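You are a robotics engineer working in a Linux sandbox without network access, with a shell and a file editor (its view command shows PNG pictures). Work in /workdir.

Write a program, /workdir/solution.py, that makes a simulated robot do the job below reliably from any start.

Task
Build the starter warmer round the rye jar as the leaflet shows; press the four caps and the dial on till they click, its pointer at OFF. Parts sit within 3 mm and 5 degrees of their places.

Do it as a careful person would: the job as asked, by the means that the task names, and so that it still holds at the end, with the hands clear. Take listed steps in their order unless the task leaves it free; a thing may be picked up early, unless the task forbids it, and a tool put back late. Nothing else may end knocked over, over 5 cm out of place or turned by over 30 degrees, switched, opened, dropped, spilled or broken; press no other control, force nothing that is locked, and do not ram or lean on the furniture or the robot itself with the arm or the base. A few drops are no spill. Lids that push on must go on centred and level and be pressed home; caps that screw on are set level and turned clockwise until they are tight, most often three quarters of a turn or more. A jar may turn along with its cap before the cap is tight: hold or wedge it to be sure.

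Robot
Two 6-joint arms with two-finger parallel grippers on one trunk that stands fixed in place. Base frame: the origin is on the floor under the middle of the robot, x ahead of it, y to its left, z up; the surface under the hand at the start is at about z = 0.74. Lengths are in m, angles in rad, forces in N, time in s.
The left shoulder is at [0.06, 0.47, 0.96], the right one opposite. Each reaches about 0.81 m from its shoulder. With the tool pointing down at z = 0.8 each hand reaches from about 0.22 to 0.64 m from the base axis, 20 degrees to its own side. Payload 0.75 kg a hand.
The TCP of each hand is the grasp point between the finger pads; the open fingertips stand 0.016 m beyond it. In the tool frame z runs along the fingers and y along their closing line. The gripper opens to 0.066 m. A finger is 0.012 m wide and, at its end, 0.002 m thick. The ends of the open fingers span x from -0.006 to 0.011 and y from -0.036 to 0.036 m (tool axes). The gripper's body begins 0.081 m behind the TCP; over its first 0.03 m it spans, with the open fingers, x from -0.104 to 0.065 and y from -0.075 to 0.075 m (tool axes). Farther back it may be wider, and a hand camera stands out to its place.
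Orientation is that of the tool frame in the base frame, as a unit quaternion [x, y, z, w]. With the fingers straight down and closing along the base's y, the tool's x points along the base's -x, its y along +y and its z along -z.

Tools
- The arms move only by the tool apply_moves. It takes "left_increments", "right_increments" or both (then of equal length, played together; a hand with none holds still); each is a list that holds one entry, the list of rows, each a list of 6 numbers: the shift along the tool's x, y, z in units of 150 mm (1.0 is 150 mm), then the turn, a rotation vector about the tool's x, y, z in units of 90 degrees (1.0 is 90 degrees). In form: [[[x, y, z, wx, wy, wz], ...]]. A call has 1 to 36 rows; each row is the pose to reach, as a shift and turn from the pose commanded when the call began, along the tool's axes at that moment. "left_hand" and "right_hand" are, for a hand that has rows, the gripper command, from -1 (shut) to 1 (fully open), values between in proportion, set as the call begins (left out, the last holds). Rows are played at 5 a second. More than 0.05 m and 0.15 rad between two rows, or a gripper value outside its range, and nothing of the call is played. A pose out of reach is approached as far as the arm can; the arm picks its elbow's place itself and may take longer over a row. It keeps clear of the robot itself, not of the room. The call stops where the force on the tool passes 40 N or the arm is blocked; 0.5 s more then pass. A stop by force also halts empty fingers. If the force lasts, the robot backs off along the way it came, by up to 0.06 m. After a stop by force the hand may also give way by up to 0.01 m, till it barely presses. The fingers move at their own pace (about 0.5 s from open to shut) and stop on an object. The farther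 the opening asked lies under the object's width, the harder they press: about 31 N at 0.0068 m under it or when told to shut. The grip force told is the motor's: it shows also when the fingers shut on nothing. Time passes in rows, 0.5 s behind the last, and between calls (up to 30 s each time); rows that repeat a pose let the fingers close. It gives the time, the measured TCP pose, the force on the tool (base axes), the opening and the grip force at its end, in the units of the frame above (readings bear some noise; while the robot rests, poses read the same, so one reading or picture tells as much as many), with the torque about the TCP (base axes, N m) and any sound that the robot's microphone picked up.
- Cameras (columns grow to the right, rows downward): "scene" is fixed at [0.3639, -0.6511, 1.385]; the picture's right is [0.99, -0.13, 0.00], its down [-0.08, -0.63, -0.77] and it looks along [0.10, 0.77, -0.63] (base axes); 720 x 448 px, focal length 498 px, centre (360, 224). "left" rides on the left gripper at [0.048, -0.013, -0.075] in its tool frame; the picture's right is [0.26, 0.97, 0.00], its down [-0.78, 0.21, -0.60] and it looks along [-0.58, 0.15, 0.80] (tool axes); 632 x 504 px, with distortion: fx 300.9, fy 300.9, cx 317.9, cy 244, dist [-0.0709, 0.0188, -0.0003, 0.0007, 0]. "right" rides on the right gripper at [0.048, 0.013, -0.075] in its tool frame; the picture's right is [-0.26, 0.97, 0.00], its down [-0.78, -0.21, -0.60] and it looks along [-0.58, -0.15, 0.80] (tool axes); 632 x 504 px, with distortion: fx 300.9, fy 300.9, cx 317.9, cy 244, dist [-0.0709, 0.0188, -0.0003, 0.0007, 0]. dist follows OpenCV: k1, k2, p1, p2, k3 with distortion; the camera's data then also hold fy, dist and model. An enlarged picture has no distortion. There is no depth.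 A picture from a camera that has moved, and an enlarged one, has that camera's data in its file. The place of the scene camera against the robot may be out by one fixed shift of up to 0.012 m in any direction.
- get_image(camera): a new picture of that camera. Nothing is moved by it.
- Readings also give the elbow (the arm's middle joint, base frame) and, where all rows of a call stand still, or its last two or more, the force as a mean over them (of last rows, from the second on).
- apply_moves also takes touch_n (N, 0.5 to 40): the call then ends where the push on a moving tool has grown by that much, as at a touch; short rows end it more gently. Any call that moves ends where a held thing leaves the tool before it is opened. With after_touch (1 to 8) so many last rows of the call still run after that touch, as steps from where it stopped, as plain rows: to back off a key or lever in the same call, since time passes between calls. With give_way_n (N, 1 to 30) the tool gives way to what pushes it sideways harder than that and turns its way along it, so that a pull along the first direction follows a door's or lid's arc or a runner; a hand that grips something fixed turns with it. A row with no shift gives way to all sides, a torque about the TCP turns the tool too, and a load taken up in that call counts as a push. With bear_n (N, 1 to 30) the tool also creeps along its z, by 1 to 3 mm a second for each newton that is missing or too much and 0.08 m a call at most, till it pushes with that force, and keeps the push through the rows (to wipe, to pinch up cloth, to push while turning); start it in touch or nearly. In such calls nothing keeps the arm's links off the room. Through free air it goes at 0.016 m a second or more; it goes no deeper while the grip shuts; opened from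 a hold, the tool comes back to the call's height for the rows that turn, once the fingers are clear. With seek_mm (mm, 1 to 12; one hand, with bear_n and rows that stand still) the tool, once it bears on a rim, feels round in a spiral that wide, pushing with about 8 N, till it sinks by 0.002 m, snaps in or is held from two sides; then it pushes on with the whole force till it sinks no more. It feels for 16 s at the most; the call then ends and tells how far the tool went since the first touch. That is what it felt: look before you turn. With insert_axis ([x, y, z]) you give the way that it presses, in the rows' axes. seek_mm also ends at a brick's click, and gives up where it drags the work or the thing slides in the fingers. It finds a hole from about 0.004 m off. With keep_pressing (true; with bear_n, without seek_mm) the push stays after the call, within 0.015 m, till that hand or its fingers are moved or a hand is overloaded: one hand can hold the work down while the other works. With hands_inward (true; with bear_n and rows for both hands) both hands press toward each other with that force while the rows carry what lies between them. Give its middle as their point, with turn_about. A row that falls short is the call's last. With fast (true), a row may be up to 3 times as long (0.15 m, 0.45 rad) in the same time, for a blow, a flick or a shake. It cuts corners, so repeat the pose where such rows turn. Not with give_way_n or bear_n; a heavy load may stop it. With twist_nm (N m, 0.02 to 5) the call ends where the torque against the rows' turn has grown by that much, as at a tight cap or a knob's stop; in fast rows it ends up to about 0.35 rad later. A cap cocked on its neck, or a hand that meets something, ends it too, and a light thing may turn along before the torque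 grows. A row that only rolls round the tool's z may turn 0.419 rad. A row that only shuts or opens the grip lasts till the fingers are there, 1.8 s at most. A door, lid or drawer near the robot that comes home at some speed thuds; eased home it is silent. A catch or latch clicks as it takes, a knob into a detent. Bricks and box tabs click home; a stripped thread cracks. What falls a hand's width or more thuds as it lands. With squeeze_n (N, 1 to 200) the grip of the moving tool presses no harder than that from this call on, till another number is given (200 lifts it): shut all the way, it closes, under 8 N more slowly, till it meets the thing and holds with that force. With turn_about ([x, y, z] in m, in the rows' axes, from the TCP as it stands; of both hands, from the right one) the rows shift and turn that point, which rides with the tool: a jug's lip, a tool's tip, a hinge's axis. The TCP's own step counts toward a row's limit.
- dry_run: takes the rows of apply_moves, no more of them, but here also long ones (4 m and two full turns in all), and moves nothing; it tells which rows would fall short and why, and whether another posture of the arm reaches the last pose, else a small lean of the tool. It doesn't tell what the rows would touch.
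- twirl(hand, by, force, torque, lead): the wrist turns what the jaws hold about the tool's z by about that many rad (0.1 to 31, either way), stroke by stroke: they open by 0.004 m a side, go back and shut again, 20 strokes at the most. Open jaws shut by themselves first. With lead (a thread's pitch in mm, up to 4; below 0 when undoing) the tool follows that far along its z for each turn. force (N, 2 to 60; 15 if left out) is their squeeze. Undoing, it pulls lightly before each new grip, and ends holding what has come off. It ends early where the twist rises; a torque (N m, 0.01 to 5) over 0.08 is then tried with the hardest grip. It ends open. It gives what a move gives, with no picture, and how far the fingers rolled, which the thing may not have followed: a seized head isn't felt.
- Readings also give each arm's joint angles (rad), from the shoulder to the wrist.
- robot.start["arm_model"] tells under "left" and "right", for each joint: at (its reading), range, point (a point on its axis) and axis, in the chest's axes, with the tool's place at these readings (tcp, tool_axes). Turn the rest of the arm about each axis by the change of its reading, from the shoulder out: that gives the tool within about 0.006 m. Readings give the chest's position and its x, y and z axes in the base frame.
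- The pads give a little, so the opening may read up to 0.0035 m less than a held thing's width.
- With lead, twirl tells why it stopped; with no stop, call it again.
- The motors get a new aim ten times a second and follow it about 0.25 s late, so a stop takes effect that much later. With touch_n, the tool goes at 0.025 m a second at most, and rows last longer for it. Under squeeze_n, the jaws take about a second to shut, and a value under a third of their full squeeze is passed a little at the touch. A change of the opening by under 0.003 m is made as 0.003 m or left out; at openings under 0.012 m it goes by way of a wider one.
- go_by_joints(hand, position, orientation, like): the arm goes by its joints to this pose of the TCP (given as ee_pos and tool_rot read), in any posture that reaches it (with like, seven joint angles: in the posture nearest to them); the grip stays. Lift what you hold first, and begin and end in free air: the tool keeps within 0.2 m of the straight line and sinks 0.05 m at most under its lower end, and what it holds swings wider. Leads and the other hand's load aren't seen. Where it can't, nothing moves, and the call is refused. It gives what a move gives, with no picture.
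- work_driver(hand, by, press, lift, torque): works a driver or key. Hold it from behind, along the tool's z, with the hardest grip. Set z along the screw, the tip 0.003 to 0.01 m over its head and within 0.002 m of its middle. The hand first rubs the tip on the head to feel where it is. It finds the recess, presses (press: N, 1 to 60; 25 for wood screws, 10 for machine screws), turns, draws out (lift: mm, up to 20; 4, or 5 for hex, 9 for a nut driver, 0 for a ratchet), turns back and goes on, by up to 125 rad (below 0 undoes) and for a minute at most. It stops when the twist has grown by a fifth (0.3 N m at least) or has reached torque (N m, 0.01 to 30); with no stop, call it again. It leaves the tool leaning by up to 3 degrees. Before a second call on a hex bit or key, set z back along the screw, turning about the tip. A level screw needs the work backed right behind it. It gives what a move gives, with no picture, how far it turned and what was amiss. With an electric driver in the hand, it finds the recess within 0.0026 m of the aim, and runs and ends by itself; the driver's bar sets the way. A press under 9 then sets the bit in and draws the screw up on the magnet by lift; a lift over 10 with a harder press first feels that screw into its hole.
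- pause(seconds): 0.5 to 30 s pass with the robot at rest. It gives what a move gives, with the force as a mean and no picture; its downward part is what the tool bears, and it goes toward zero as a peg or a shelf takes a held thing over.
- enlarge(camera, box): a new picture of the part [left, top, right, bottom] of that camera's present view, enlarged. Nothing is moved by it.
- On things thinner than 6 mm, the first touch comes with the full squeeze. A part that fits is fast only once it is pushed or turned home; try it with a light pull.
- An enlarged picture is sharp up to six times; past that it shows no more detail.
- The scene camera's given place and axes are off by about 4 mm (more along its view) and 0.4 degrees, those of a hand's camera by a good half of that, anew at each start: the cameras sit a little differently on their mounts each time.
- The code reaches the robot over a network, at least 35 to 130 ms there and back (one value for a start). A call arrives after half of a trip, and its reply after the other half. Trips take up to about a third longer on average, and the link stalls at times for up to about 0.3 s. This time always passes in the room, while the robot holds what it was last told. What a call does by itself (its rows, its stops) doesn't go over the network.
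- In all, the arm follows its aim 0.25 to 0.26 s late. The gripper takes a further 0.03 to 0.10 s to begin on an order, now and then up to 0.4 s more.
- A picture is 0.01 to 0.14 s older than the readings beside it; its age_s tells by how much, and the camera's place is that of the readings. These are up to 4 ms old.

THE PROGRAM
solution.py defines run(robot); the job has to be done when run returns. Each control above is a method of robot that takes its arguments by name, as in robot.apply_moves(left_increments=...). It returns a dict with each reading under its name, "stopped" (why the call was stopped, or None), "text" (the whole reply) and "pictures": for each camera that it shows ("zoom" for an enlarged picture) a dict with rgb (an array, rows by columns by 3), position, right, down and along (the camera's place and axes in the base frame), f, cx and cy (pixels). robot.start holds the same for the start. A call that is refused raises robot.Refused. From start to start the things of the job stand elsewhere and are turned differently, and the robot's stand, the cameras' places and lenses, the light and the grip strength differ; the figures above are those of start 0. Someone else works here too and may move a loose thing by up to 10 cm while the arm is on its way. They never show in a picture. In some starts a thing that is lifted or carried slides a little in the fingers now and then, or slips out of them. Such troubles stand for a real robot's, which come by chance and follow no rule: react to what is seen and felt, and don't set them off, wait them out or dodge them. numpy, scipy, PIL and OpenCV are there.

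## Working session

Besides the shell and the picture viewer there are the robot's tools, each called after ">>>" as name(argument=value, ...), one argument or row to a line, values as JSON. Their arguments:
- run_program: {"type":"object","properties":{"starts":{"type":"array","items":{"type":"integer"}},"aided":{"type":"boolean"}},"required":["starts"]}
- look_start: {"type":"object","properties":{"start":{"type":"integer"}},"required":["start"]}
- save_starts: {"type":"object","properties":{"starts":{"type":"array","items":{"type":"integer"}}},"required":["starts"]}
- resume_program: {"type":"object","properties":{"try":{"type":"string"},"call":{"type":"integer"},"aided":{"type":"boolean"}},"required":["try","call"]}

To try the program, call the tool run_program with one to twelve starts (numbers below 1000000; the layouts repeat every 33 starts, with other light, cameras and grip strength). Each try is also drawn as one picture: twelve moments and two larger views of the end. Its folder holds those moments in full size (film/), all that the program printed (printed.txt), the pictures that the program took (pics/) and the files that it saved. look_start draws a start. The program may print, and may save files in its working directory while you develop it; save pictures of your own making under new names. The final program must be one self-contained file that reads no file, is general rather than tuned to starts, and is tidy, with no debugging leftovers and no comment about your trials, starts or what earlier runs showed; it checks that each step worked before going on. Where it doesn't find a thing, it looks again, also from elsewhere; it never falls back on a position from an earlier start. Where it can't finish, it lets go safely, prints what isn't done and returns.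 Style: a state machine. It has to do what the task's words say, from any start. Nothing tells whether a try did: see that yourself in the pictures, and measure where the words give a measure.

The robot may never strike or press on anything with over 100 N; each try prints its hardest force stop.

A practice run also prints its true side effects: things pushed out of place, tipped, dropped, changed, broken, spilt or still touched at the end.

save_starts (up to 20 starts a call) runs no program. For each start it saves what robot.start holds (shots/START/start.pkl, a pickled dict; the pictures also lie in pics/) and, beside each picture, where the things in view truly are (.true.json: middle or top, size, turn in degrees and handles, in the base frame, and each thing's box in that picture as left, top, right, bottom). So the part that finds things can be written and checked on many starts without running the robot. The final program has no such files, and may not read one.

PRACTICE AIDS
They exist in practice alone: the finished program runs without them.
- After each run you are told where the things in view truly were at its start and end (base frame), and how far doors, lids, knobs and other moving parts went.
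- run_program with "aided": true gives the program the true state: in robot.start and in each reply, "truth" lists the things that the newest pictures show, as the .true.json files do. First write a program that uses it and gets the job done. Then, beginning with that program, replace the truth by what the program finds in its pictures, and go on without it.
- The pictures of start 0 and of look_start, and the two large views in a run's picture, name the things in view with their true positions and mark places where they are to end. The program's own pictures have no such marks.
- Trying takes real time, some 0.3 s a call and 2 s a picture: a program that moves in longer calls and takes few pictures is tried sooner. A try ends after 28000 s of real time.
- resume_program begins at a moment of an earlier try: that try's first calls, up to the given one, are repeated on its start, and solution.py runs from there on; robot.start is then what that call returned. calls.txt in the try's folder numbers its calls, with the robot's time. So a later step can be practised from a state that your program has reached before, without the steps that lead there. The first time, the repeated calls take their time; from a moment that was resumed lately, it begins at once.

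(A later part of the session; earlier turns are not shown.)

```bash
                return self.reseat if seat.part else self.pick
        raise Setback(f"no {step[0].kind.name} can be brought to its place")

    def pick(self):
        arm, part = self.plan.arm, self.plan.part
        self.hands.grasp(arm, part, self.plan.hold)
        self.origin = part.frame, self.bench.carrier(part)
        self.hands.lift(arm, part.lift)
        return self.insert if self.seat else self.put_aside

    def put_aside(self):
        self.hands.set_down(self.plan.arm, self.plan.target)
        return self.choose if self.bench.base.riders else self.arrange

    def insert(self):
        arm, seat, base = self.plan.arm, self.seat, self.bench.base
        turn = yaw_of(inverse(base.frame @ seat.place) @ self.plan.target)
        arm.clicked = False
        self.hands.insert(arm, seat, seat.place @ flat(yaw=turn - (wrap(turn, seat.period) if seat.period else 0)))
        seat.part = arm.load
        base.riders.append(seat.part)
        return self.press if seat.kind.clicks else self.release

    def press(self):
        self.hands.press(self.plan.arm)
        return self.release

    def release(self):
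        self.hands.let_go(self.plan.arm)
        return self.check

    def check(self):
        arm, seat = self.plan.arm, self.seat
        x, y, z, lean, _, turn = self.hands.misfit(arm, seat)
        if seat.kind.clicks and not arm.clicked:
            raise Setback(f"the {seat.kind.name} has not clicked")
        if np.hypot(x, y) > 0.0025 or z > 0.003 or lean > 3.5 * DEG or abs(turn) > 3 * DEG:
            raise Setback(f"the {seat.kind.name} does not sit right")
        seat.done = True
        seat.part.frame = self.bench.base.frame @ seat.place @ flat(yaw=yaw_of(inverse(self.bench.base.frame @ seat.place) @ seat.part.frame))
        return self.choose

    def reseat(self):
        """Takes hold of a part that does not sit right: to turn and press it, or to lift it and put it in anew."""
        arm, seat, part = self.plan.arm, self.seat, self.seat.part
        self.hands.grasp(arm, part, self.plan.hold)
        if not part.clicks:
            seat.part = None
            self.hands.lift(arm, seat.rise + 0.008)
            return self.insert
        if seat.period:
            turn = yaw_of(inverse(part.frame) @ self.bench.base.frame @ seat.place)
            arm.shift(arm.tool @ inverse(arm.hold) @ flat(yaw=turn) @ arm.hold)
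        arm.clicked = False
        return self.press

    # ---- when something has gone wrong, and at the end

    def free_hands(self):
        """Puts back what a hand holds and draws both hands clear; returns a part that has slipped out, if any."""
        bench, fallen = self.bench, None
        for arm in bench.arms:
            part = arm.load
            if part and not arm.has_hold():
                fallen, arm.load = part, None
                part.frame = level(arm.tool @ inverse(arm.hold), part.floor)
                bench.lifted(part)
            elif part and (part is bench.base or bench.carrier(part)):
                self.hands.let_go(arm)
            elif part:
                self.hands.set_down(arm, self.origin[0])
                if self.origin[1]:
                    self.origin[1].riders.append(part)
            self.hands.withdraw(arm)
        return fallen

    def recover(self):
        bench = self.bench
        lost = self.free_hands() or getattr(self.trouble, "thing", None)
        if not bench.clutter:
            return self.calibrate
        if lost:
            for seat in self.seats():
                if seat.part is lost:
                    seat.part, seat.done = None, False
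                    bench.lifted(lost)
            bench.relocate(bench.carrier(lost) or lost)
        return self.choose if bench.base.riders else self.arrange

    def finish(self):
        """Leaves the hands empty and clear, and tells what is not done."""
        for action in [self.free_hands] + [lambda arm=arm: self.bench.park(arm) for arm in self.bench.arms]:
            try:
                action()
            except (Setback, self.robot.Refused) as trouble:
                print(f"While clearing the hands: {trouble}.")
        left = [seat.kind.name for seat in self.seats() if not seat.done]
        print("Not done: " + ", ".join(left) + "." if left else "The warmer is built.")


def run(robot):
    job = Job(robot)
    job.run(job.calibrate)
E
python3 - <<'E'
s=open('/workdir/dev.py').read()
s=s.replace('''    def restore(s):''','''    def state(s, job, state):
        n = state.__name__
        if n in ('arrange', 'choose', 'recover'): s.mark((job, n), n)
        if n in ('pick', 'drag', 'reseat'):
            p = job.plan; print(n, p.part.name, p.arm.name, 'tilt %.0f cost %.1f' % (np.arcsin(-p.hold[2, 0]) / DEG, p.cost), p.part.frame[:2, 3].round(3), '->', p.target[:2, 3].round(3), '%.0f' % (wrap(yaw_of(p.target) - yaw_of(p.part.frame)) / DEG))
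        if n == 'recover': s.troubles = getattr(s, '_troubles', []); s._troubles = s.troubles + ['@%d %s' % (s.offset + len(s.log) - 1, job.trouble)]
        if n == 'recover' and len(s._troubles) > LIMIT: raise EOFError
    def restore(s):''')
s=s.replace("    finally: robot.save()","    finally:\n        robot.save(); sys.stdout.write('#' * 0)\n")
s=s.replace("import pickle as _pk,","import sys, pickle as _pk,")
open('/workdir/dev.py','w').write(s)
E
cat > exp/r_job.py <<'E'
LIMIT=4
def dev_run(robot):
    # the long log goes to a file; only setbacks and the end are printed
    import builtins
    out=open('trace.txt','w');real=builtins.print
    def both(*a,**k):
        real(*a,**k,file=out,flush=True)
        t=' '.join(map(str,a))
        if t.startswith(('Setback','Not done','The warmer','While','Traceback','REFUSED')) or 'Error' in t or 'thud' in t: real('@%d'%(robot.offset+len(robot.log)-1),t[-500:] if 'Error' in t else t[:130])
    globals()['print']=both
    job,name=robot.restore() or (Job(robot),'calibrate')
    try: job.run(getattr(job,name))
    except EOFError: pass
E
python3 build.py exp/r_job.py
cat > exp/t_arr.py <<'E'
exec(open('/workdir/exp/t_lay.py').read().split("if __name__")[0])
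items=list(BS.items()) if isinstance(BS,dict) else list(zip(STARTS,BS))
ims=[]
for n,b in items:
    if len(sys.argv)>1 and str(n) not in sys.argv[1:]:continue
    for t in b.things: t.riders=[];t.home=t.frame
    b.all(PostRack)[0].riders=b.all(Post);b.all(PaneRack)[0].riders=b.all(Pane)
    t0=time.time();out=[];old=b.base.bodies()
    for it in range(12):
        for thing in b.all(PostRack)+b.all(PaneRack)+[b.base]:
            p,way=plan_drag(b,thing)
            if way:
                p=plan_aside(b,way[0],p,thing)
                if p: way[0].frame=p.target;out.append('aside %s %.1f'%(way[0].name,p.cost));break
                out.append('CANNOT ASIDE')
            elif p:
                out.append('%s %s %.0fmm %.0fdeg'%(thing.name,p.arm.name[0],apart(p.target,p.part.frame)*1e3,wrap(yaw_of(p.target)-yaw_of(p.part.frame))/DEG));thing.move(p.target@inverse(p.part.frame)@thing.frame);break
        else:break
    print(n,'; '.join(out),np.round(reaches(b,b.base.frame[:,3]),3),'%.0fs'%(time.time()-t0));ims.append(plan_view(b,old));t0=time.time();out=[]
    for step in leaflet_steps():
        for seat in sorted(step,key=lambda s:-reaches(b,(b.base.frame@s.place)[:,3])[0]):
            parts=[p for p in b.all(seat.kind) if p not in b.base.riders]
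            p=best_plan(b,parts,seat.targets(b.base.frame),seat.rise);tag=''
            if not(seat.kind.racked or p and p.cost<EASY):
                r=plan_relay(b,parts,seat,p.cost-2 if p else np.inf)
                if r: r.part.frame=r.target;tag='R%.0f+'%r.cost;p=best_plan(b,parts,seat.targets(b.base.frame),seat.rise)
            if not p: out.append(seat.kind.__name__+':NONE');p=Plan(0,0,parts[0],0,seat.targets(b.base.frame)[0][1])
            else: out.append('%s%s%.0f'%(seat.kind.__name__[:2]+':',tag+p.arm.name[0],p.cost))
            b.lifted(p.part);p.part.frame=p.target;b.base.riders.append(p.part)
    print('    ',' '.join(out),'%.0fs'%(time.time()-t0),flush=True)
tile(ims,cols=3,labels=[n for n,b in items])
E
timeout 570 python3 exp/t_arr.py
```

```text
2008 lines
0 base l 14mm 0deg [0.505 0.59 ] 0s
     Di:l0 Pl:l0 Ja:r3 Po:l0 Po:l0 Po:l0 Po:l0 Pa:l1 Pa:l1 Pa:l1 Pa:l1 Fr:r0 Ca:r1 Ca:r0 Ca:r4 Ca:r4 Li:r2 38s
1 base l 162mm -75deg [0.493 0.575] 0s
     Di:l0 Plate:NONE Ja:r0 Po:l0 Po:l0 Po:l0 Po:l0 Pa:l1 Pa:l1 Pa:l1 Pa:l2 Fr:r0 Ca:r1 Ca:r0 Ca:r3 Ca:r1 Li:r3 16s
2 pane rack l 15mm 0deg; aside cap 0.6; base l 143mm -75deg; base r 20mm 0deg [0.515 0.582] 3s
     Di:l1 Pl:l0 Ja:r3 Po:l1 Po:l0 Po:l0 Po:l0 Pa:l2 Pa:l1 Pa:l1 Pa:l1 Fr:r0 Ca:r1 Ca:r0 Ca:r4 Ca:l5 Li:r1 19s
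4 pane rack l 35mm 0deg; aside heat plate 1.3; aside dial 1.4; base l 144mm -75deg [0.49  0.574] 3s
     Di:l0 Pl:l0 Ja:r0 Po:l0 Po:l0 Po:l0 Po:l0 Pa:l1 Pa:l1 Pa:l1 Pa:l2 Fr:r0 Ca:r0 Ca:r0 Ca:r3 Ca:r1 Li:r0 9s
5 post rack l 34mm 0deg; pane rack l 27mm 15deg; aside heat plate 1.3; aside cap 0.6; aside cap 0.9; base r 191mm 90deg; base l 50mm 15deg [0.529 0.623] 3s
     Di:l2 Pl:l0 Ja:r7 Po:l1 Po:l0 Po:l0 Po:l1 Pa:l3 Pa:l1 Pa:l1 Pa:l1 Fr:r1 Ca:r2 Ca:r0 Ca:r7 Ca:r3 Li:r3 43s
7 aside heat plate 0.3; aside cap 0.9; base l 130mm -90deg; base l 14mm 0deg [0.507 0.588] 5s
     Dial:NONE Pl:l0 Ja:l7 Po:l0 Po:l0 Po:l0 Po:l0 Pa:l1 Pa:l1 Pa:l1 Pa:l1 Fr:r0 Ca:r1 Ca:r0 Ca:r4 Ca:r4 Li:r6 57s
9 pane rack l 34mm 15deg; aside heat plate 0.4; aside dial 1.2; aside cap 1.0; base l 170mm -90deg [0.488 0.602] 6s
     Di:l1 Pl:l0 Ja:r3 Po:l0 Po:l0 Po:l0 Po:l0 Pa:l1 Pa:l1 Pa:l1 Pa:l2 Fr:r1 Ca:r1 Ca:r0 Ca:r5 Ca:r2 Li:r2 37s
13 post rack l 21mm 0deg; CANNOT ASIDE [0.656 0.791] 3s
     Di:l2 Pl:l3 Ja:R0+l3 Post:NONE Post:NONE Po:l4 Po:l1 Pane:NONE Pane:NONE Pa:l7 Pane:NONE Fr:l3 Ca:l10 Ca:l6 Ca:l3 Ca:R0+l1 Li:R0+l4 133s
15 aside cap 0.3; aside cap 0.6; aside cap 0.7; base l 162mm 90deg [0.494 0.597] 4s
     Di:l1 Pl:l1 Ja:r1 Po:l0 Po:l0 Po:l0 Po:l0 Pa:l1 Pa:l1 Pa:l1 Pa:l1 Fr:r0 Ca:r1 Ca:r0 Ca:l3 Ca:r2 Li:r3 12s
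16 aside top frame 4.2; aside heat plate 0.5; aside cap 0.7; base l 171mm -90deg; base l 20mm 0deg [0.503 0.584] 4s
     Di:l1 Pl:r0 Ja:l7 Po:l0 Po:l0 Po:l0 Po:l0 Pa:l1 Pa:l1 Pa:l1 Pa:l1 Fr:r0 Ca:r0 Ca:r0 Ca:l0 Ca:r7 Li:r1 20s
18 aside heat plate 1.5; base l 100mm 0deg [0.494 0.605] 1s
     Di:l0 Pl:l0 Ja:r9 Po:l0 Po:l0 Po:l0 Po:l0 Pa:l1 Pa:l1 Pa:l1 Pa:l1 Fr:r1 Ca:r1 Ca:r0 Ca:r5 Ca:r6 Li:r2 38s
19 aside cap 1.0; base l 58mm 0deg [0.501 0.578] 1s
     Di:l1 Pl:l2 Ja:r0 Po:l0 Po:l0 Po:l0 Po:l0 Pa:l1 Pa:l1 Pa:l1 Pa:l1 Fr:r0 Ca:r0 Ca:r0 Ca:r4 Ca:r2 Li:r4 10s
```

```bash
cd /workdir && wc -l src/*.py dev.py build.py lab.py && cat build.py dev.py exp/r_job.py
```

```text
   206 src/a_head.py
   264 src/b_arm.py
   255 src/c_view.py
   330 src/d_parts.py
   286 src/e_bench.py
   208 src/f_plan.py
   184 src/g_hands.py
   195 src/h_job.py
    65 dev.py
     6 build.py
    90 lab.py
  2089 total
import sys,glob
src=''.join(open(f).read() for f in sorted(glob.glob('/workdir/src/*.py')))
if sys.argv[1]!='final':
    src+=open('/workdir/dev.py').read()+'\n'+open(sys.argv[1]).read()
open('/workdir/solution.py','w').write(src)
compile(src,'solution.py','exec'); print(len(src.split('\n')),'lines')


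# ================================================================ development harness
import sys, pickle as _pk, time as _tm, os as _os, traceback as _tb
class Logged:
    def __init__(s, robot):
        s._r = robot; s.start = robot.start; s.Refused = robot.Refused; s.log = []; s.truth = robot.start.get('truth'); s.offset = 0; s.scene = robot.start.get('pictures', {}).get('scene')
        s.log.append(('start', {}, s._slim(robot.start), 0))
    def _slim(s, r):
        d = {a: b for a, b in r.items() if a != 'pictures'}
        d['pictures'] = {c: {a: b for a, b in p.items() if a != 'rgb'} for c, p in r.get('pictures', {}).items()}
        return d
    def __getattr__(s, name):
        if name.startswith('_'): raise AttributeError(name)
        def call(**k):
            t = _tm.time()
            try: r = getattr(s._r, name)(**k)
            except s.Refused as e:
                s.log.append((name, k, {'refused': str(e)}, 0)); print('REFUSED', e); raise
            s.log.append((name, k, s._slim(r), _tm.time() - t))
            if r.get('truth'): s.truth = r['truth']
            extra = [l for l in r['text'].split('\n') if not l.startswith(('time_s', 'left_', 'right_', 'chest', 'left joints', 'right joints', 'taken')) and 'of its own' not in l]
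            if extra: print('   [%d %.1fs]' % (s.offset + len(s.log) - 1, r.get('time_s', 0)), ' | '.join(extra)[:400])
            return r
        return call
    def note(s, *a):
        if a[0] == 'glide':
            s.trail = getattr(s, '_trail', []); s._trail = s.trail + ['%.1f,%.1f,%.0f/%.0f' % (*a[1], a[2][2])]; return
        if getattr(s, '_trail', None): print('   glide', ' '.join(s._trail)); s._trail = []
        print('  ', *[np.round(x, 1) if isinstance(x, (np.ndarray, np.floating)) else x for x in a])
    def spy(s, p, half=0.09):
        c = s.scene
        v = View(c); u = v.pixels(np.array(p)); h = half * v.focal / np.linalg.norm(np.array(p) - v.eye)
        s.enlarge(camera='scene', box=[int(x) for x in np.clip([u[0] - h * 1.6, u[1] - h, u[0] + h * 1.6, u[1] + h], 0, [720, 448, 720, 448])])
    def mark(s, state, label):
        n = s.offset + len(s.log) - 1
        class P(_pk.Pickler):
            def persistent_id(_, o):
                if o is s: return ('robot',)
                if isinstance(o, type) and globals().get(o.__name__) is o and o.__module__ == __name__: return ('class', o.__name__)
        P(open('ck_%d.pkl' % n, 'wb')).dump((state, n, s.scene))
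        print('@%d %.0fs %s' % (n, max(l[2].get('time_s', 0) for l in s.log[-4:]), label))
    def state(s, job, state):
        n = state.__name__
        if n in ('arrange', 'choose', 'recover'): s.mark((job, n), n)
        if n in ('pick', 'drag', 'reseat'):
            p = job.plan; print(n, p.part.name, p.arm.name, 'tilt %.0f cost %.1f' % (np.arcsin(-p.hold[2, 0]) / DEG, p.cost), p.part.frame[:2, 3].round(3), '->', p.target[:2, 3].round(3), '%.0f' % (wrap(yaw_of(p.target) - yaw_of(p.part.frame)) / DEG))
        if n == 'recover': s.troubles = getattr(s, '_troubles', []); s._troubles = s.troubles + ['@%d %s' % (s.offset + len(s.log) - 1, job.trouble)]
        if n == 'recover' and len(s._troubles) > LIMIT: raise EOFError
    def restore(s):
        if s.start['time_s'] < 1: return None
        class U(_pk.Unpickler):
            def persistent_load(_, p): return s if p[0] == 'robot' else globals()[p[1]]
        state, s.offset, s.scene = U(open(open('/workdir/resume.txt').read().strip(), 'rb')).load()
        return state
    def save(s):
        _pk.dump(s.log, open('log.pkl', 'wb'))
def run(robot):
    robot = Logged(robot)
    np.set_printoptions(precision=4, suppress=True, linewidth=200)
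    try: dev_run(robot)
    except Exception: print('\n'.join(l for l in _tb.format_exc().split('\n') if '~~' not in l and '^^' not in l)[-900:])
    finally:
        robot.save(); sys.stdout.write('#' * 0)

LIMIT=4
def dev_run(robot):
    # the long log goes to a file; only setbacks and the end are printed
    import builtins
    out=open('trace.txt','w');real=builtins.print
    def both(*a,**k):
        real(*a,**k,file=out,flush=True)
        t=' '.join(map(str,a))
        if t.startswith(('Setback','Not done','The warmer','While','Traceback','REFUSED')) or 'Error' in t or 'thud' in t: real('@%d'%(robot.offset+len(robot.log)-1),t[-500:] if 'Error' in t else t[:130])
    globals()['print']=both
    job,name=robot.restore() or (Job(robot),'calibrate')
    try: job.run(getattr(job,name))
    except EOFError: pass
```

```bash
cd /workdir && cat src/a_head.py src/b_arm.py
```

```text
"""Builds the starter warmer round the rye jar, in the leaflet's order.

Lengths are in metres and angles in radians. A pose is a 4 x 4 matrix in the robot's base frame.
"""
import itertools
import re
from dataclasses import dataclass
from functools import lru_cache

import cv2
import numpy as np
from scipy.optimize import least_squares
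from scipy.spatial import ConvexHull
from scipy.spatial.transform import Rotation

cv2.setNumThreads(1)

MM = 0.001
DEG = np.pi / 180
UP = np.array([0.0, 0.0, 1.0])
TABLE = 0.74


class Setback(Exception):
    """A step did not work; the state machine decides whether to try it again."""


class Lost(Setback):
    """A thing is not where it was taken to be."""

    def __init__(self, thing, how):
        super().__init__(f"the {thing.name} {how}")
        self.thing = thing


# ---------------------------------------------------------------- poses

def rot(vector):
    return cv2.Rodrigues(np.asarray(vector, float))[0]


def rotvec(matrix):
    return Rotation.from_matrix(matrix).as_rotvec()


def pose(turn=np.eye(3), place=(0, 0, 0)):
    result = np.eye(4)
    result[:3, :3], result[:3, 3] = turn, place
    return result


def flat(x=0.0, y=0.0, z=0.0, yaw=0.0):
    return pose(rot([0, 0, yaw]), (x, y, z))


def inverse(frame):
    return pose(frame[:3, :3].T, -frame[:3, :3].T @ frame[:3, 3])


def twist(six):
    return pose(rot(six[3:]), six[:3])


def untwist(frame):
    return np.r_[frame[:3, 3], rotvec(frame[:3, :3])]


def carry(frame, points):
    return np.asarray(points) @ frame[:3, :3].T + frame[:3, 3]


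def raised(frame, height):
    return flat(z=height) @ frame


def yaw_of(frame):
    return np.arctan2(frame[1, 0] - frame[0, 1], frame[0, 0] + frame[1, 1])


def level(frame, z):
    return flat(*frame[:2, 3], z, yaw_of(frame))


def between(a, b, share):
    """The level pose a share of the way from one to another."""
    return flat(*(a[:3, 3] + share * (b[:3, 3] - a[:3, 3])), yaw_of(a) + share * wrap(yaw_of(b) - yaw_of(a)))


def lean_of(frame):
    return np.arccos(np.clip(frame[2, 2], -1, 1))


def wrap(angle, period=2 * np.pi):
    return (angle + period / 2) % period - period / 2


def unit(vectors):
    return vectors / (np.linalg.norm(vectors, axis=-1, keepdims=True) + 1e-12)


def apart(a, b):
    """Distance between two poses, seen from above."""
    return np.linalg.norm(a[:2, 3] - b[:2, 3])


def pointing_down(place, yaw, tilt=0.0):
    """Tool pose whose camera faces along yaw; tilt swings the fingers that way too."""
    return pose(rot([0, 0, yaw]) @ np.diag([-1.0, 1.0, -1.0]) @ rot([0, -tilt, 0]), place)


# ---------------------------------------------------------------- solids

class Solid:
    """A convex body that can stand in the way of the hand or of a line of sight."""

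    def __init__(self, corners):
        self.corners = np.asarray(corners, float)
        self.planes = np.unique(ConvexHull(self.corners).equations.round(7), axis=0)

    def at(self, frame):
        moved = object.__new__(Solid)
        normals = self.planes[:, :3] @ frame[:3, :3].T
        moved.corners = carry(frame, self.corners)
        moved.planes = np.c_[normals, self.planes[:, 3] - normals @ frame[:3, 3]]
        return moved

    def gap(self, points):
        """How far each point lies outside, at the least."""
        return (points @ self.planes[:, :3].T + self.planes[:, 3]).max(-1)

    def skin(self, spacing=0.008):
        """Points over its surface."""
        triangles = self.corners[ConvexHull(self.corners).simplices]
        count = int(np.linalg.norm(np.ptp(self.corners, axis=0)) / spacing) + 1
        shares = np.array([(a, b, count - a - b) for a in range(count + 1) for b in range(count + 1 - a)]) / count
        points = (shares @ triangles).reshape(-1, 3)
        return np.vstack([self.corners, points[np.unique((points / spacing).round(), axis=0, return_index=True)[1]]])

    def hides(self, eye, points, margin):
        normals, start = self.planes[:, :3], self.planes[:, :3] @ eye + self.planes[:, 3] - margin
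        rate = (points - eye) @ normals.T
        cross = -start / np.where(abs(rate) < 1e-12, 1e-12, rate)
        enter = np.where(rate < 0, cross, 0).max(-1)
        leave = np.where(rate >= 0, cross, 1).min(-1)
        return np.maximum(enter, 0) < np.minimum(leave, 1)


class Shape:
    """A convex body as a camera sees it against its background."""

    def __init__(self, corners):
        hull = ConvexHull(corners)
        pairs = np.array([(face, other, *np.delete(hull.simplices[face], k)) for face, others in enumerate(hull.neighbors)
                          for k, other in enumerate(others) if other > face])
        self.planes, self.ends, self.middle = hull.equations[pairs[:, :2]], corners[pairs[:, 2:]], corners.mean(0)

    def silhouette(self, eye, spacing=0.002, graze=0.0):
        """Rows of point and tangent along the rim, with the body on the left, less the faces that the eye grazes."""
        facing = self.planes @ np.r_[eye, 1] > graze
        ends = self.ends[facing[:, 0] != facing[:, 1]]
        backward = (np.cross(ends[:, 1] - ends[:, 0], self.middle - ends[:, 0]) * (eye - ends[:, 0])).sum(1) < 0
        ends[backward] = ends[backward, ::-1]
        return np.vstack([np.zeros((0, 6))] + [segment(a, b, max(1, round(np.linalg.norm(b - a) / spacing))) for a, b in ends])


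def block(x0, x1, y0, y1, z0, z1):
    return Solid([(x, y, z) for x in (x0, x1) for y in (y0, y1) for z in (z0, z1)])


def slab(half_x, half_y, z0, z1):
    return block(-half_x, half_x, -half_y, half_y, z0, z1)


def lathe(*profile, facets=48):
    """The corners of a round body, from pairs of radius and height."""
    return np.vstack([arc(radius, z, facets)[:, :3] for radius, z in profile])


def drum(radius, z0, z1):
    return Solid(lathe((radius, z0), (radius, z1), facets=16))


def segment(start, end, count):
    """Rows of point and tangent along a line."""
    start, end = np.array(start, float), np.array(end, float)
    shares = (np.arange(count)[:, None] + 0.5) / count
    return np.c_[start + shares * (end - start), np.tile(unit(end - start), (count, 1))]


def rectangle(x0, x1, y0, y1, z, trim, spacing):
    """Rows along the sides of a level rectangle without its corners, anticlockwise from above."""
    sides = (((x0 + trim, y0), (x1 - trim, y0)), ((x1, y0 + trim), (x1, y1 - trim)),
             ((x1 - trim, y1), (x0 + trim, y1)), ((x0, y1 - trim), (x0, y0 + trim)))
    return np.vstack([segment((*a, z), (*b, z), max(2, round(np.hypot(*np.subtract(a, b)) / spacing)))
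                      for a, b in sides])


def square(half, z, trim, spacing, x=0.0, y=0.0):
    return rectangle(x - half, x + half, y - half, y + half, z, trim, spacing)


def arc(radius, z, count=48, x=0.0, y=0.0):
    """Rows round a level circle, anticlockwise from above."""
    turns = 2 * np.pi * (np.arange(count) + 0.5) / count
    cos, sin = np.cos(turns), np.sin(turns)
    return np.c_[x + radius * cos, y + radius * sin, np.full(count, z), -sin, cos, np.zeros(count)]


# ---------------------------------------------------------------- arms

UPPER_ARM = np.array([0.05955, 0.0, 0.3])
FOREARM = 0.3
HAND = 0.1998
FINGERTIP = 0.016
WIDEST = 0.066
LOWEST_JOINTS = np.array([-2.9, -1.6, 0.45, -2.6, 0.3, -2.9])
HIGHEST_JOINTS = np.array([2.9, 1.15, 2.9, 2.6, 2.1, 2.9])
ROW_SHIFT, ROW_TURN, MOST_ROWS = 0.045, 0.14, 36
STIFFNESS = np.array([43, 265, 227, 78, 37, 10])  # of the joints, in N m per radian
TOUCH = 5.0  # the rise in force, in newtons, that tells of a touch
ERRORS = np.array([0.012] * 3 + [0.05] * 3 + [0.002] * 3 + [0.004] * 3 + [0.003, 0.003, 0.0015, 0.005, 0.005])


def finger(sign, opening):
    """One finger in the tool frame, as rings of (z, x from, x to, thickness)."""
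    rings = ((FINGERTIP, -0.006, 0.007, 0.002), (-0.016, -0.009, 0.016, 0.012), (-0.052, -0.013, 0.03, 0.02),
             (-0.081, -0.016, 0.03, 0.024))
    return np.array([(x, sign * (opening / 2 + y), z) for z, x0, x1, thick in rings for x in (x0, x1)
                     for y in (0, thick)])


@lru_cache(maxsize=None)
def hand_balls(opening):
    """The fingers, the gripper's body, its camera and the wrist as balls (x, y, z, radius) in the tool frame."""
    fingers = []
    for sign in (-1, 1):
        rings = finger(sign, opening).reshape(-1, 4, 3)
        rings = np.concatenate([rings, (rings[:, :2] + rings[:, 2:]) / 2], 1)
        fingers += [near + share * (far - near) for near, far in zip(rings, rings[1:]) for share in np.arange(5) / 5]
    body = [(x, y, -0.089) for x in np.linspace(-0.04, 0.04, 7) for y in np.linspace(-0.069, 0.069, 11)]
    bracket = [(x, y, -0.095) for x in np.linspace(-0.098, -0.055, 4) for y in np.linspace(-0.026, 0.026, 5)]
    camera = [(x, y, z) for x, z in ((0.042, -0.074), (0.059, -0.084), (0.059, -0.1), (0.059, -0.116))
              for y in np.linspace(-0.026, 0.026, 5)]
    wrist = [(x, y, z) for z in np.linspace(-0.125, -0.225, 6) for x in (-0.025, 0.025) for y in (-0.025, 0.025)]
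    return np.vstack([balls(np.vstack(fingers), 0), balls(body + bracket + camera, 0.011), balls(wrist, 0.025)])


def balls(centres, radius):
    return np.c_[centres, np.full(len(centres), radius)]


class Arm:
    """One arm: its kinematics with the encoder errors taken out, and moves that allow for its friction."""

    def __init__(self, robot, name):
        self.robot, self.name = robot, name
        self.side = side = 1 if name == "left" else -1
        self.shoulder = np.array([0.06, 0.47 * side, 0.96])
        self.axes = np.array([[0, 0, -side], [0, 1, 0], [0, 1, 0], [0, 0, -side], [0, 1, 0], [0, 0, -side]], float)
        self.links = np.array([self.shoulder, (0, 0, 0), UPPER_ARM, (0, 0, FOREARM), (0, 0, 0), (0, 0, 0)])
        lens = [[0.2561 * side, 0.9666, 0], [-0.7757, 0.2055 * side, -0.5966], [-0.5768, 0.1528 * side, 0.8025]]
        self.drawn_mount = pose(rot(rotvec(np.transpose(lens))), (0.0478, -0.0128 * side, -0.0747))
        self.correct(np.zeros(len(ERRORS)))
        # A joint starts to move once its aim leads its reading by more than this band.
        self.band = np.array([[-1.8, -28, -4, 3 * side - 1.5, -8, -2.5], [1.8, 6, 10, 3 * side + 1.5, 0, 2.5]]) / 1000
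        self.load, self.hold = None, None  # what it holds, and the tool's pose in that thing's frame
        self.clicked = False  # whether the last sound was of something snapping home
        self.wood = WOOD  # how this arm's camera shows the table
        self.read(robot.start)
        self.aim = self.joints  # what the joints were last told

    def correct(self, errors):
        """Takes on estimates of the encoder offsets and of how the camera and the shoulder are seated."""
        self.errors, self.offsets = errors, errors[:6]
        self.mount = self.drawn_mount @ twist(errors[6:12])
        self.root = flat(*self.shoulder) @ twist(np.r_[errors[12:], 0]) @ flat(*-self.shoulder)

    def chain(self, joints):
        frame, frames = np.eye(4), []
        for axis, link, angle in zip(self.axes, self.links, joints):
            frame = frame @ pose(rot(axis * angle), link)
            frames.append(frame)
        return np.array(frames), frame @ flat(z=HAND)

    def forward(self, joints):
        return self.chain(joints)[1]

    def jacobian(self, joints):
        frames, tool = self.chain(joints)
        axes = np.einsum("nij,nj->ni", frames[:, :3, :3], self.axes)
        return np.r_[np.cross(axes, tool[:3, 3] - frames[:, :3, 3]).T, axes.T]

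    def solve(self, tool):
        """The joint readings that put the tool truly at this pose, or None where it is out of reach."""
        tool = inverse(self.root) @ tool
        wrist = tool[:3, 3] - HAND * tool[:3, 2] - self.shoulder
        upper, crook = np.linalg.norm(UPPER_ARM), np.arctan2(UPPER_ARM[0], UPPER_ARM[2])
        cosine = (wrist @ wrist - upper ** 2 - FOREARM ** 2) / (2 * upper * FOREARM)
        if abs(cosine) > 1:
            return None
        bend, bearing = np.arccos(cosine), np.arctan2(wrist[1], wrist[0])
        lift = np.arctan2(np.hypot(*wrist[:2]), wrist[2]) - np.arctan2(FOREARM * np.sin(bend), upper + FOREARM * cosine)
        rest = (rot([0, 0, bearing]) @ rot([0, lift + bend, 0])).T @ tool[:3, :3]
        joints = np.array([-self.side * bearing, lift - crook, bend + crook,
                           -self.side * np.arctan2(rest[1, 2], rest[0, 2]), np.arccos(np.clip(rest[2, 2], -1, 1)),
                           -self.side * np.arctan2(rest[2, 1], -rest[2, 0])]) - self.offsets
        return joints if (joints > LOWEST_JOINTS).all() and (joints < HIGHEST_JOINTS).all() else None

    def drawn_in(self, tool, most=0.3):
        """Joint readings for the nearest pose toward the shoulder that is within reach, or None."""
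        inward = unit(self.shoulder[:2] - tool[:2, 3])
        for distance in np.arange(0, most, 0.004):
            joints = self.solve(flat(*inward * distance) @ tool)
            if joints is not None:
                return joints

    def bulk(self, joints, hand):
        """Where the hand's balls, and those of the forearm, lie at these readings."""
        frames, tool = self.chain(joints + self.offsets)
        forearm = np.linspace(frames[2, :3, 3], frames[3, :3, 3], 12)
        return np.vstack([balls(carry(self.root @ tool, hand[:, :3]), hand[:, 3]), balls(carry(self.root, forearm), 0.04)])

    def read(self, reply):
        """Takes in a reply. The joint angles are coarse, so the finer tool pose corrects them."""
        coarse = np.delete(reply[self.name + "_joint angles"], 2)
        tool, slope = self.forward(coarse), self.jacobian(coarse)
        turn = Rotation.from_quat(reply[self.name + "_tool_rot"]).as_matrix()
        miss = np.r_[reply[self.name + "_ee_pos"] - tool[:3, 3], rotvec(turn @ tool[:3, :3].T)]
        noise = np.diag([0.1] * 3 + [0.7] * 3) ** 2 / 0.6 ** 2
        self.joints = coarse + slope.T @ np.linalg.solve(slope @ slope.T + noise, miss)
        self.opening = reply[self.name + "_opening"]
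        self.force = np.array(reply[self.name + "_wrist_force"])

    def tool_at(self, joints):
        return self.root @ self.forward(joints + self.offsets)

    @property
    def tool(self):
        return self.tool_at(self.joints)

    def bearing(self, place):
        return np.arctan2(place[1] - self.shoulder[1], place[0] - self.shoulder[0])

    def play(self, aims, opening=None, touching=False, **options):
        """Plays rows given as joint aims. In free air, the joints that slid tell where the aim truly lies."""
        start, before = self.aim, self.joints
        origin = inverse(self.forward(start))
        units = np.array([0.15] * 3 + [np.pi / 2] * 3)
        options[self.name + "_increments"] = [[(untwist(origin @ self.forward(aim)) / units).tolist() for aim in aims]]
        if opening is not None:
            options[self.name + "_hand"] = float(np.clip(2 * opening / WIDEST - 1, -1, 1))
        reply = self.robot.apply_moves(**options)
        self.read(reply)
        for sound in re.findall(r"\b(snap|click|pop)", " ".join(re.findall("heard.*", reply["text"]))):
            self.clicked = sound != "pop"
        self.aim = self.joints + self.band.mean(0) if reply["stopped"] else aims[-1]
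        if not touching:
            lead = self.aim - self.joints
            last_leg = np.sign(aims[-1] - ([start] + list(aims))[-min(len(aims) + 1, 6)])
            slid = ((self.joints - before) * last_leg > 0.01) & (not reply["stopped"])
            self.aim = self.aim + 0.6 * (np.where(slid, self.edge(last_leg), np.clip(lead, *self.band)) - lead)
        return reply

    def edge(self, way):
        """The leads at which the joints are about to move, each one way (1), the other (-1) or not at all (0)."""
        return self.band.mean(0) + way * (self.band[1] - self.band[0]) / 2

    def aims_along(self, path):
        """Joint aims that make the readings follow a path, with each joint's dead band taken up."""
        aims, previous, lead = [], self.joints, np.clip(self.aim - self.joints, *self.band)
        for joints in path:
            share = np.clip((joints - previous) / 0.001, -1, 1)
            share = np.where(abs(share) < 0.3, 0, share)
            lead = lead + abs(share) * (self.edge(np.sign(share)) - lead)
            aims.append(joints + lead)
            previous = joints
        return aims

    def drive(self, aims, rest=0, **options):
        """Plays joint aims, cut into rows and calls of lawful size; a stop ends it and is left to the caller."""
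        rows, previous = [], self.aim
        for aim in aims:
            steps = np.array([self.jacobian(joints) @ (aim - previous) for joints in np.linspace(previous, aim, 4)])
            count = int((np.linalg.norm(steps.reshape(-1, 2, 3), axis=2) / [ROW_SHIFT, ROW_TURN]).max()) + 1
            rows += [previous + (aim - previous) * (k + 1) / count for k in range(count)]
            previous = aim
        rows += rows[-1:] * rest
        for first in range(0, len(rows), MOST_ROWS):
            reply = self.play(rows[first:first + MOST_ROWS], **options)
            if reply["stopped"]:
                break
        return reply

    def line(self, start, goal, stride=0.035):
        """Joint readings along a straight line between two tool poses, or None where it leaves the reach."""
        shift, turn = goal[:3, 3] - start[:3, 3], rotvec(goal[:3, :3] @ start[:3, :3].T)
        count = int(max(np.linalg.norm(shift) / stride, np.linalg.norm(turn) / 0.12)) + 1
        path = [self.solve(pose(rot(turn * k / count) @ start[:3, :3], start[:3, 3] + shift * k / count))
                for k in range(1, count + 1)]
        if any(joints is None for joints in path) or (abs(np.diff(path, axis=0)) > 1).any():
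            return None
        return path

    def shift(self, goal, stride=0.035):
        """Takes the tool along a straight line."""
        path = self.line(self.tool, goal, stride)
        if path is None or abs(path[0] - self.joints).max() > 1:
            raise Setback(f"the {self.name} arm cannot reach {goal[:3, 3].round(3)}")
        self.pursue(path)

    def pursue(self, path, **options):
        """Goes along a path of joint readings on which nothing should stop it."""
        stopped = self.drive(self.aims_along(path), **options)["stopped"]
        if stopped:
            raise Setback(f"the {self.name} arm was stopped: {stopped}")

    def glide(self, goal, point, gate=0.0, step=0.002):
        """Eases a point of the tool down to its goal, steering it sideways; it lingers at the gate's height till in line.

        Returns how far it ends over the goal: it stops higher where it bears on something.
        """
        lead = np.clip(self.aim - self.joints, *self.band)
        unloaded, behind, waits = self.force[2], 0.0, 0
        miss = carry(self.tool, point) - carry(goal, point)
        while miss[2] > 0.0005 and behind < 0.009 and self.force[2] < unloaded + TOUCH:
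            inside = miss[2] < gate - 0.006
            down = min(step * (1 + (inside and miss[2] > 0.01)), miss[2] + 0.0005)
            if 0 < miss[2] - gate < 2 * step and np.hypot(*miss[:2]) > 0.0007 and waits < 6:
                down, waits = 0.0003, waits + 1
            here, lower = self.solve(raised(goal, miss[2])), self.solve(raised(goal, miss[2] - down))
            if here is None or lower is None:
                raise Setback(f"the {self.name} arm cannot reach {goal[:3, 3].round(3)}")
            slope = self.jacobian(self.joints + self.offsets)
            slope = slope[:3] + np.cross(slope[3:].T, self.tool[:3, :3] @ point).T
            move = lower - here
            move[[0, 4]] -= (0.05 if inside else 0.5) * np.linalg.solve(slope[:2, [0, 4]], np.clip(miss[:2], -0.004, 0.004))
            way = np.sign(move) * (abs(move) > 0.0004)
            taken_up = np.where(way * (self.edge(0.6 * way) - lead) > 0, self.edge(0.6 * way) - lead, 0)
            lead = lead + taken_up
            stopped = self.drive([self.aim + taken_up + move], touching=True)["stopped"]
            before, miss = miss, carry(self.tool, point) - carry(goal, point)
            behind = np.inf if stopped else max(0.0, 0.8 * behind + down - (before[2] - miss[2]))
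            self.robot.note("glide", miss * 1e3, self.force)
        return miss[2]

    def bear(self, *forces):
        """Presses straight down with each of some forces in turn, till something clicks."""
        anchor, levers = self.joints, -self.jacobian(self.joints + self.offsets)[2]
        for force in forces:
            aim = anchor + self.edge(np.clip(force * levers, -1, 1)) + force * levers / STIFFNESS
            stopped = self.drive(np.linspace(self.aim, aim, 4)[1:], touching=True)["stopped"]
            self.robot.note("bear", force, self.force, (self.tool[:3, 3] - self.tool_at(anchor)[:3, 3]) * 1e3)
            if stopped or self.clicked:
                break

    def grip(self, opening):
        """Opens or shuts the fingers, or leaves them, while the joints rest in the middle of their dead bands."""
        self.drive([self.joints + self.edge(0)], rest=3, opening=opening, touching=True)

    def has_hold(self):
        """Whether its load is still between the fingers."""
        return self.opening > max(self.load.width - 0.006, 0.0007)

    def looking(self, eye, target, yaw):
        """Tool pose that shows the target above the fingers, from a camera at eye that faces along yaw."""
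        sight = self.mount[:3, :3] @ unit(np.array([0.0, -0.42, 1.0]))
        level, wanted = pointing_down((0, 0, 0), yaw)[:3, :3], unit(np.subtract(target, eye))
        axis = np.cross(level @ sight, wanted)
        turn = rot(unit(axis) * np.arctan2(np.linalg.norm(axis), wanted @ level @ sight)) @ level
        return pose(turn, eye - turn @ self.mount[:3, 3])
```

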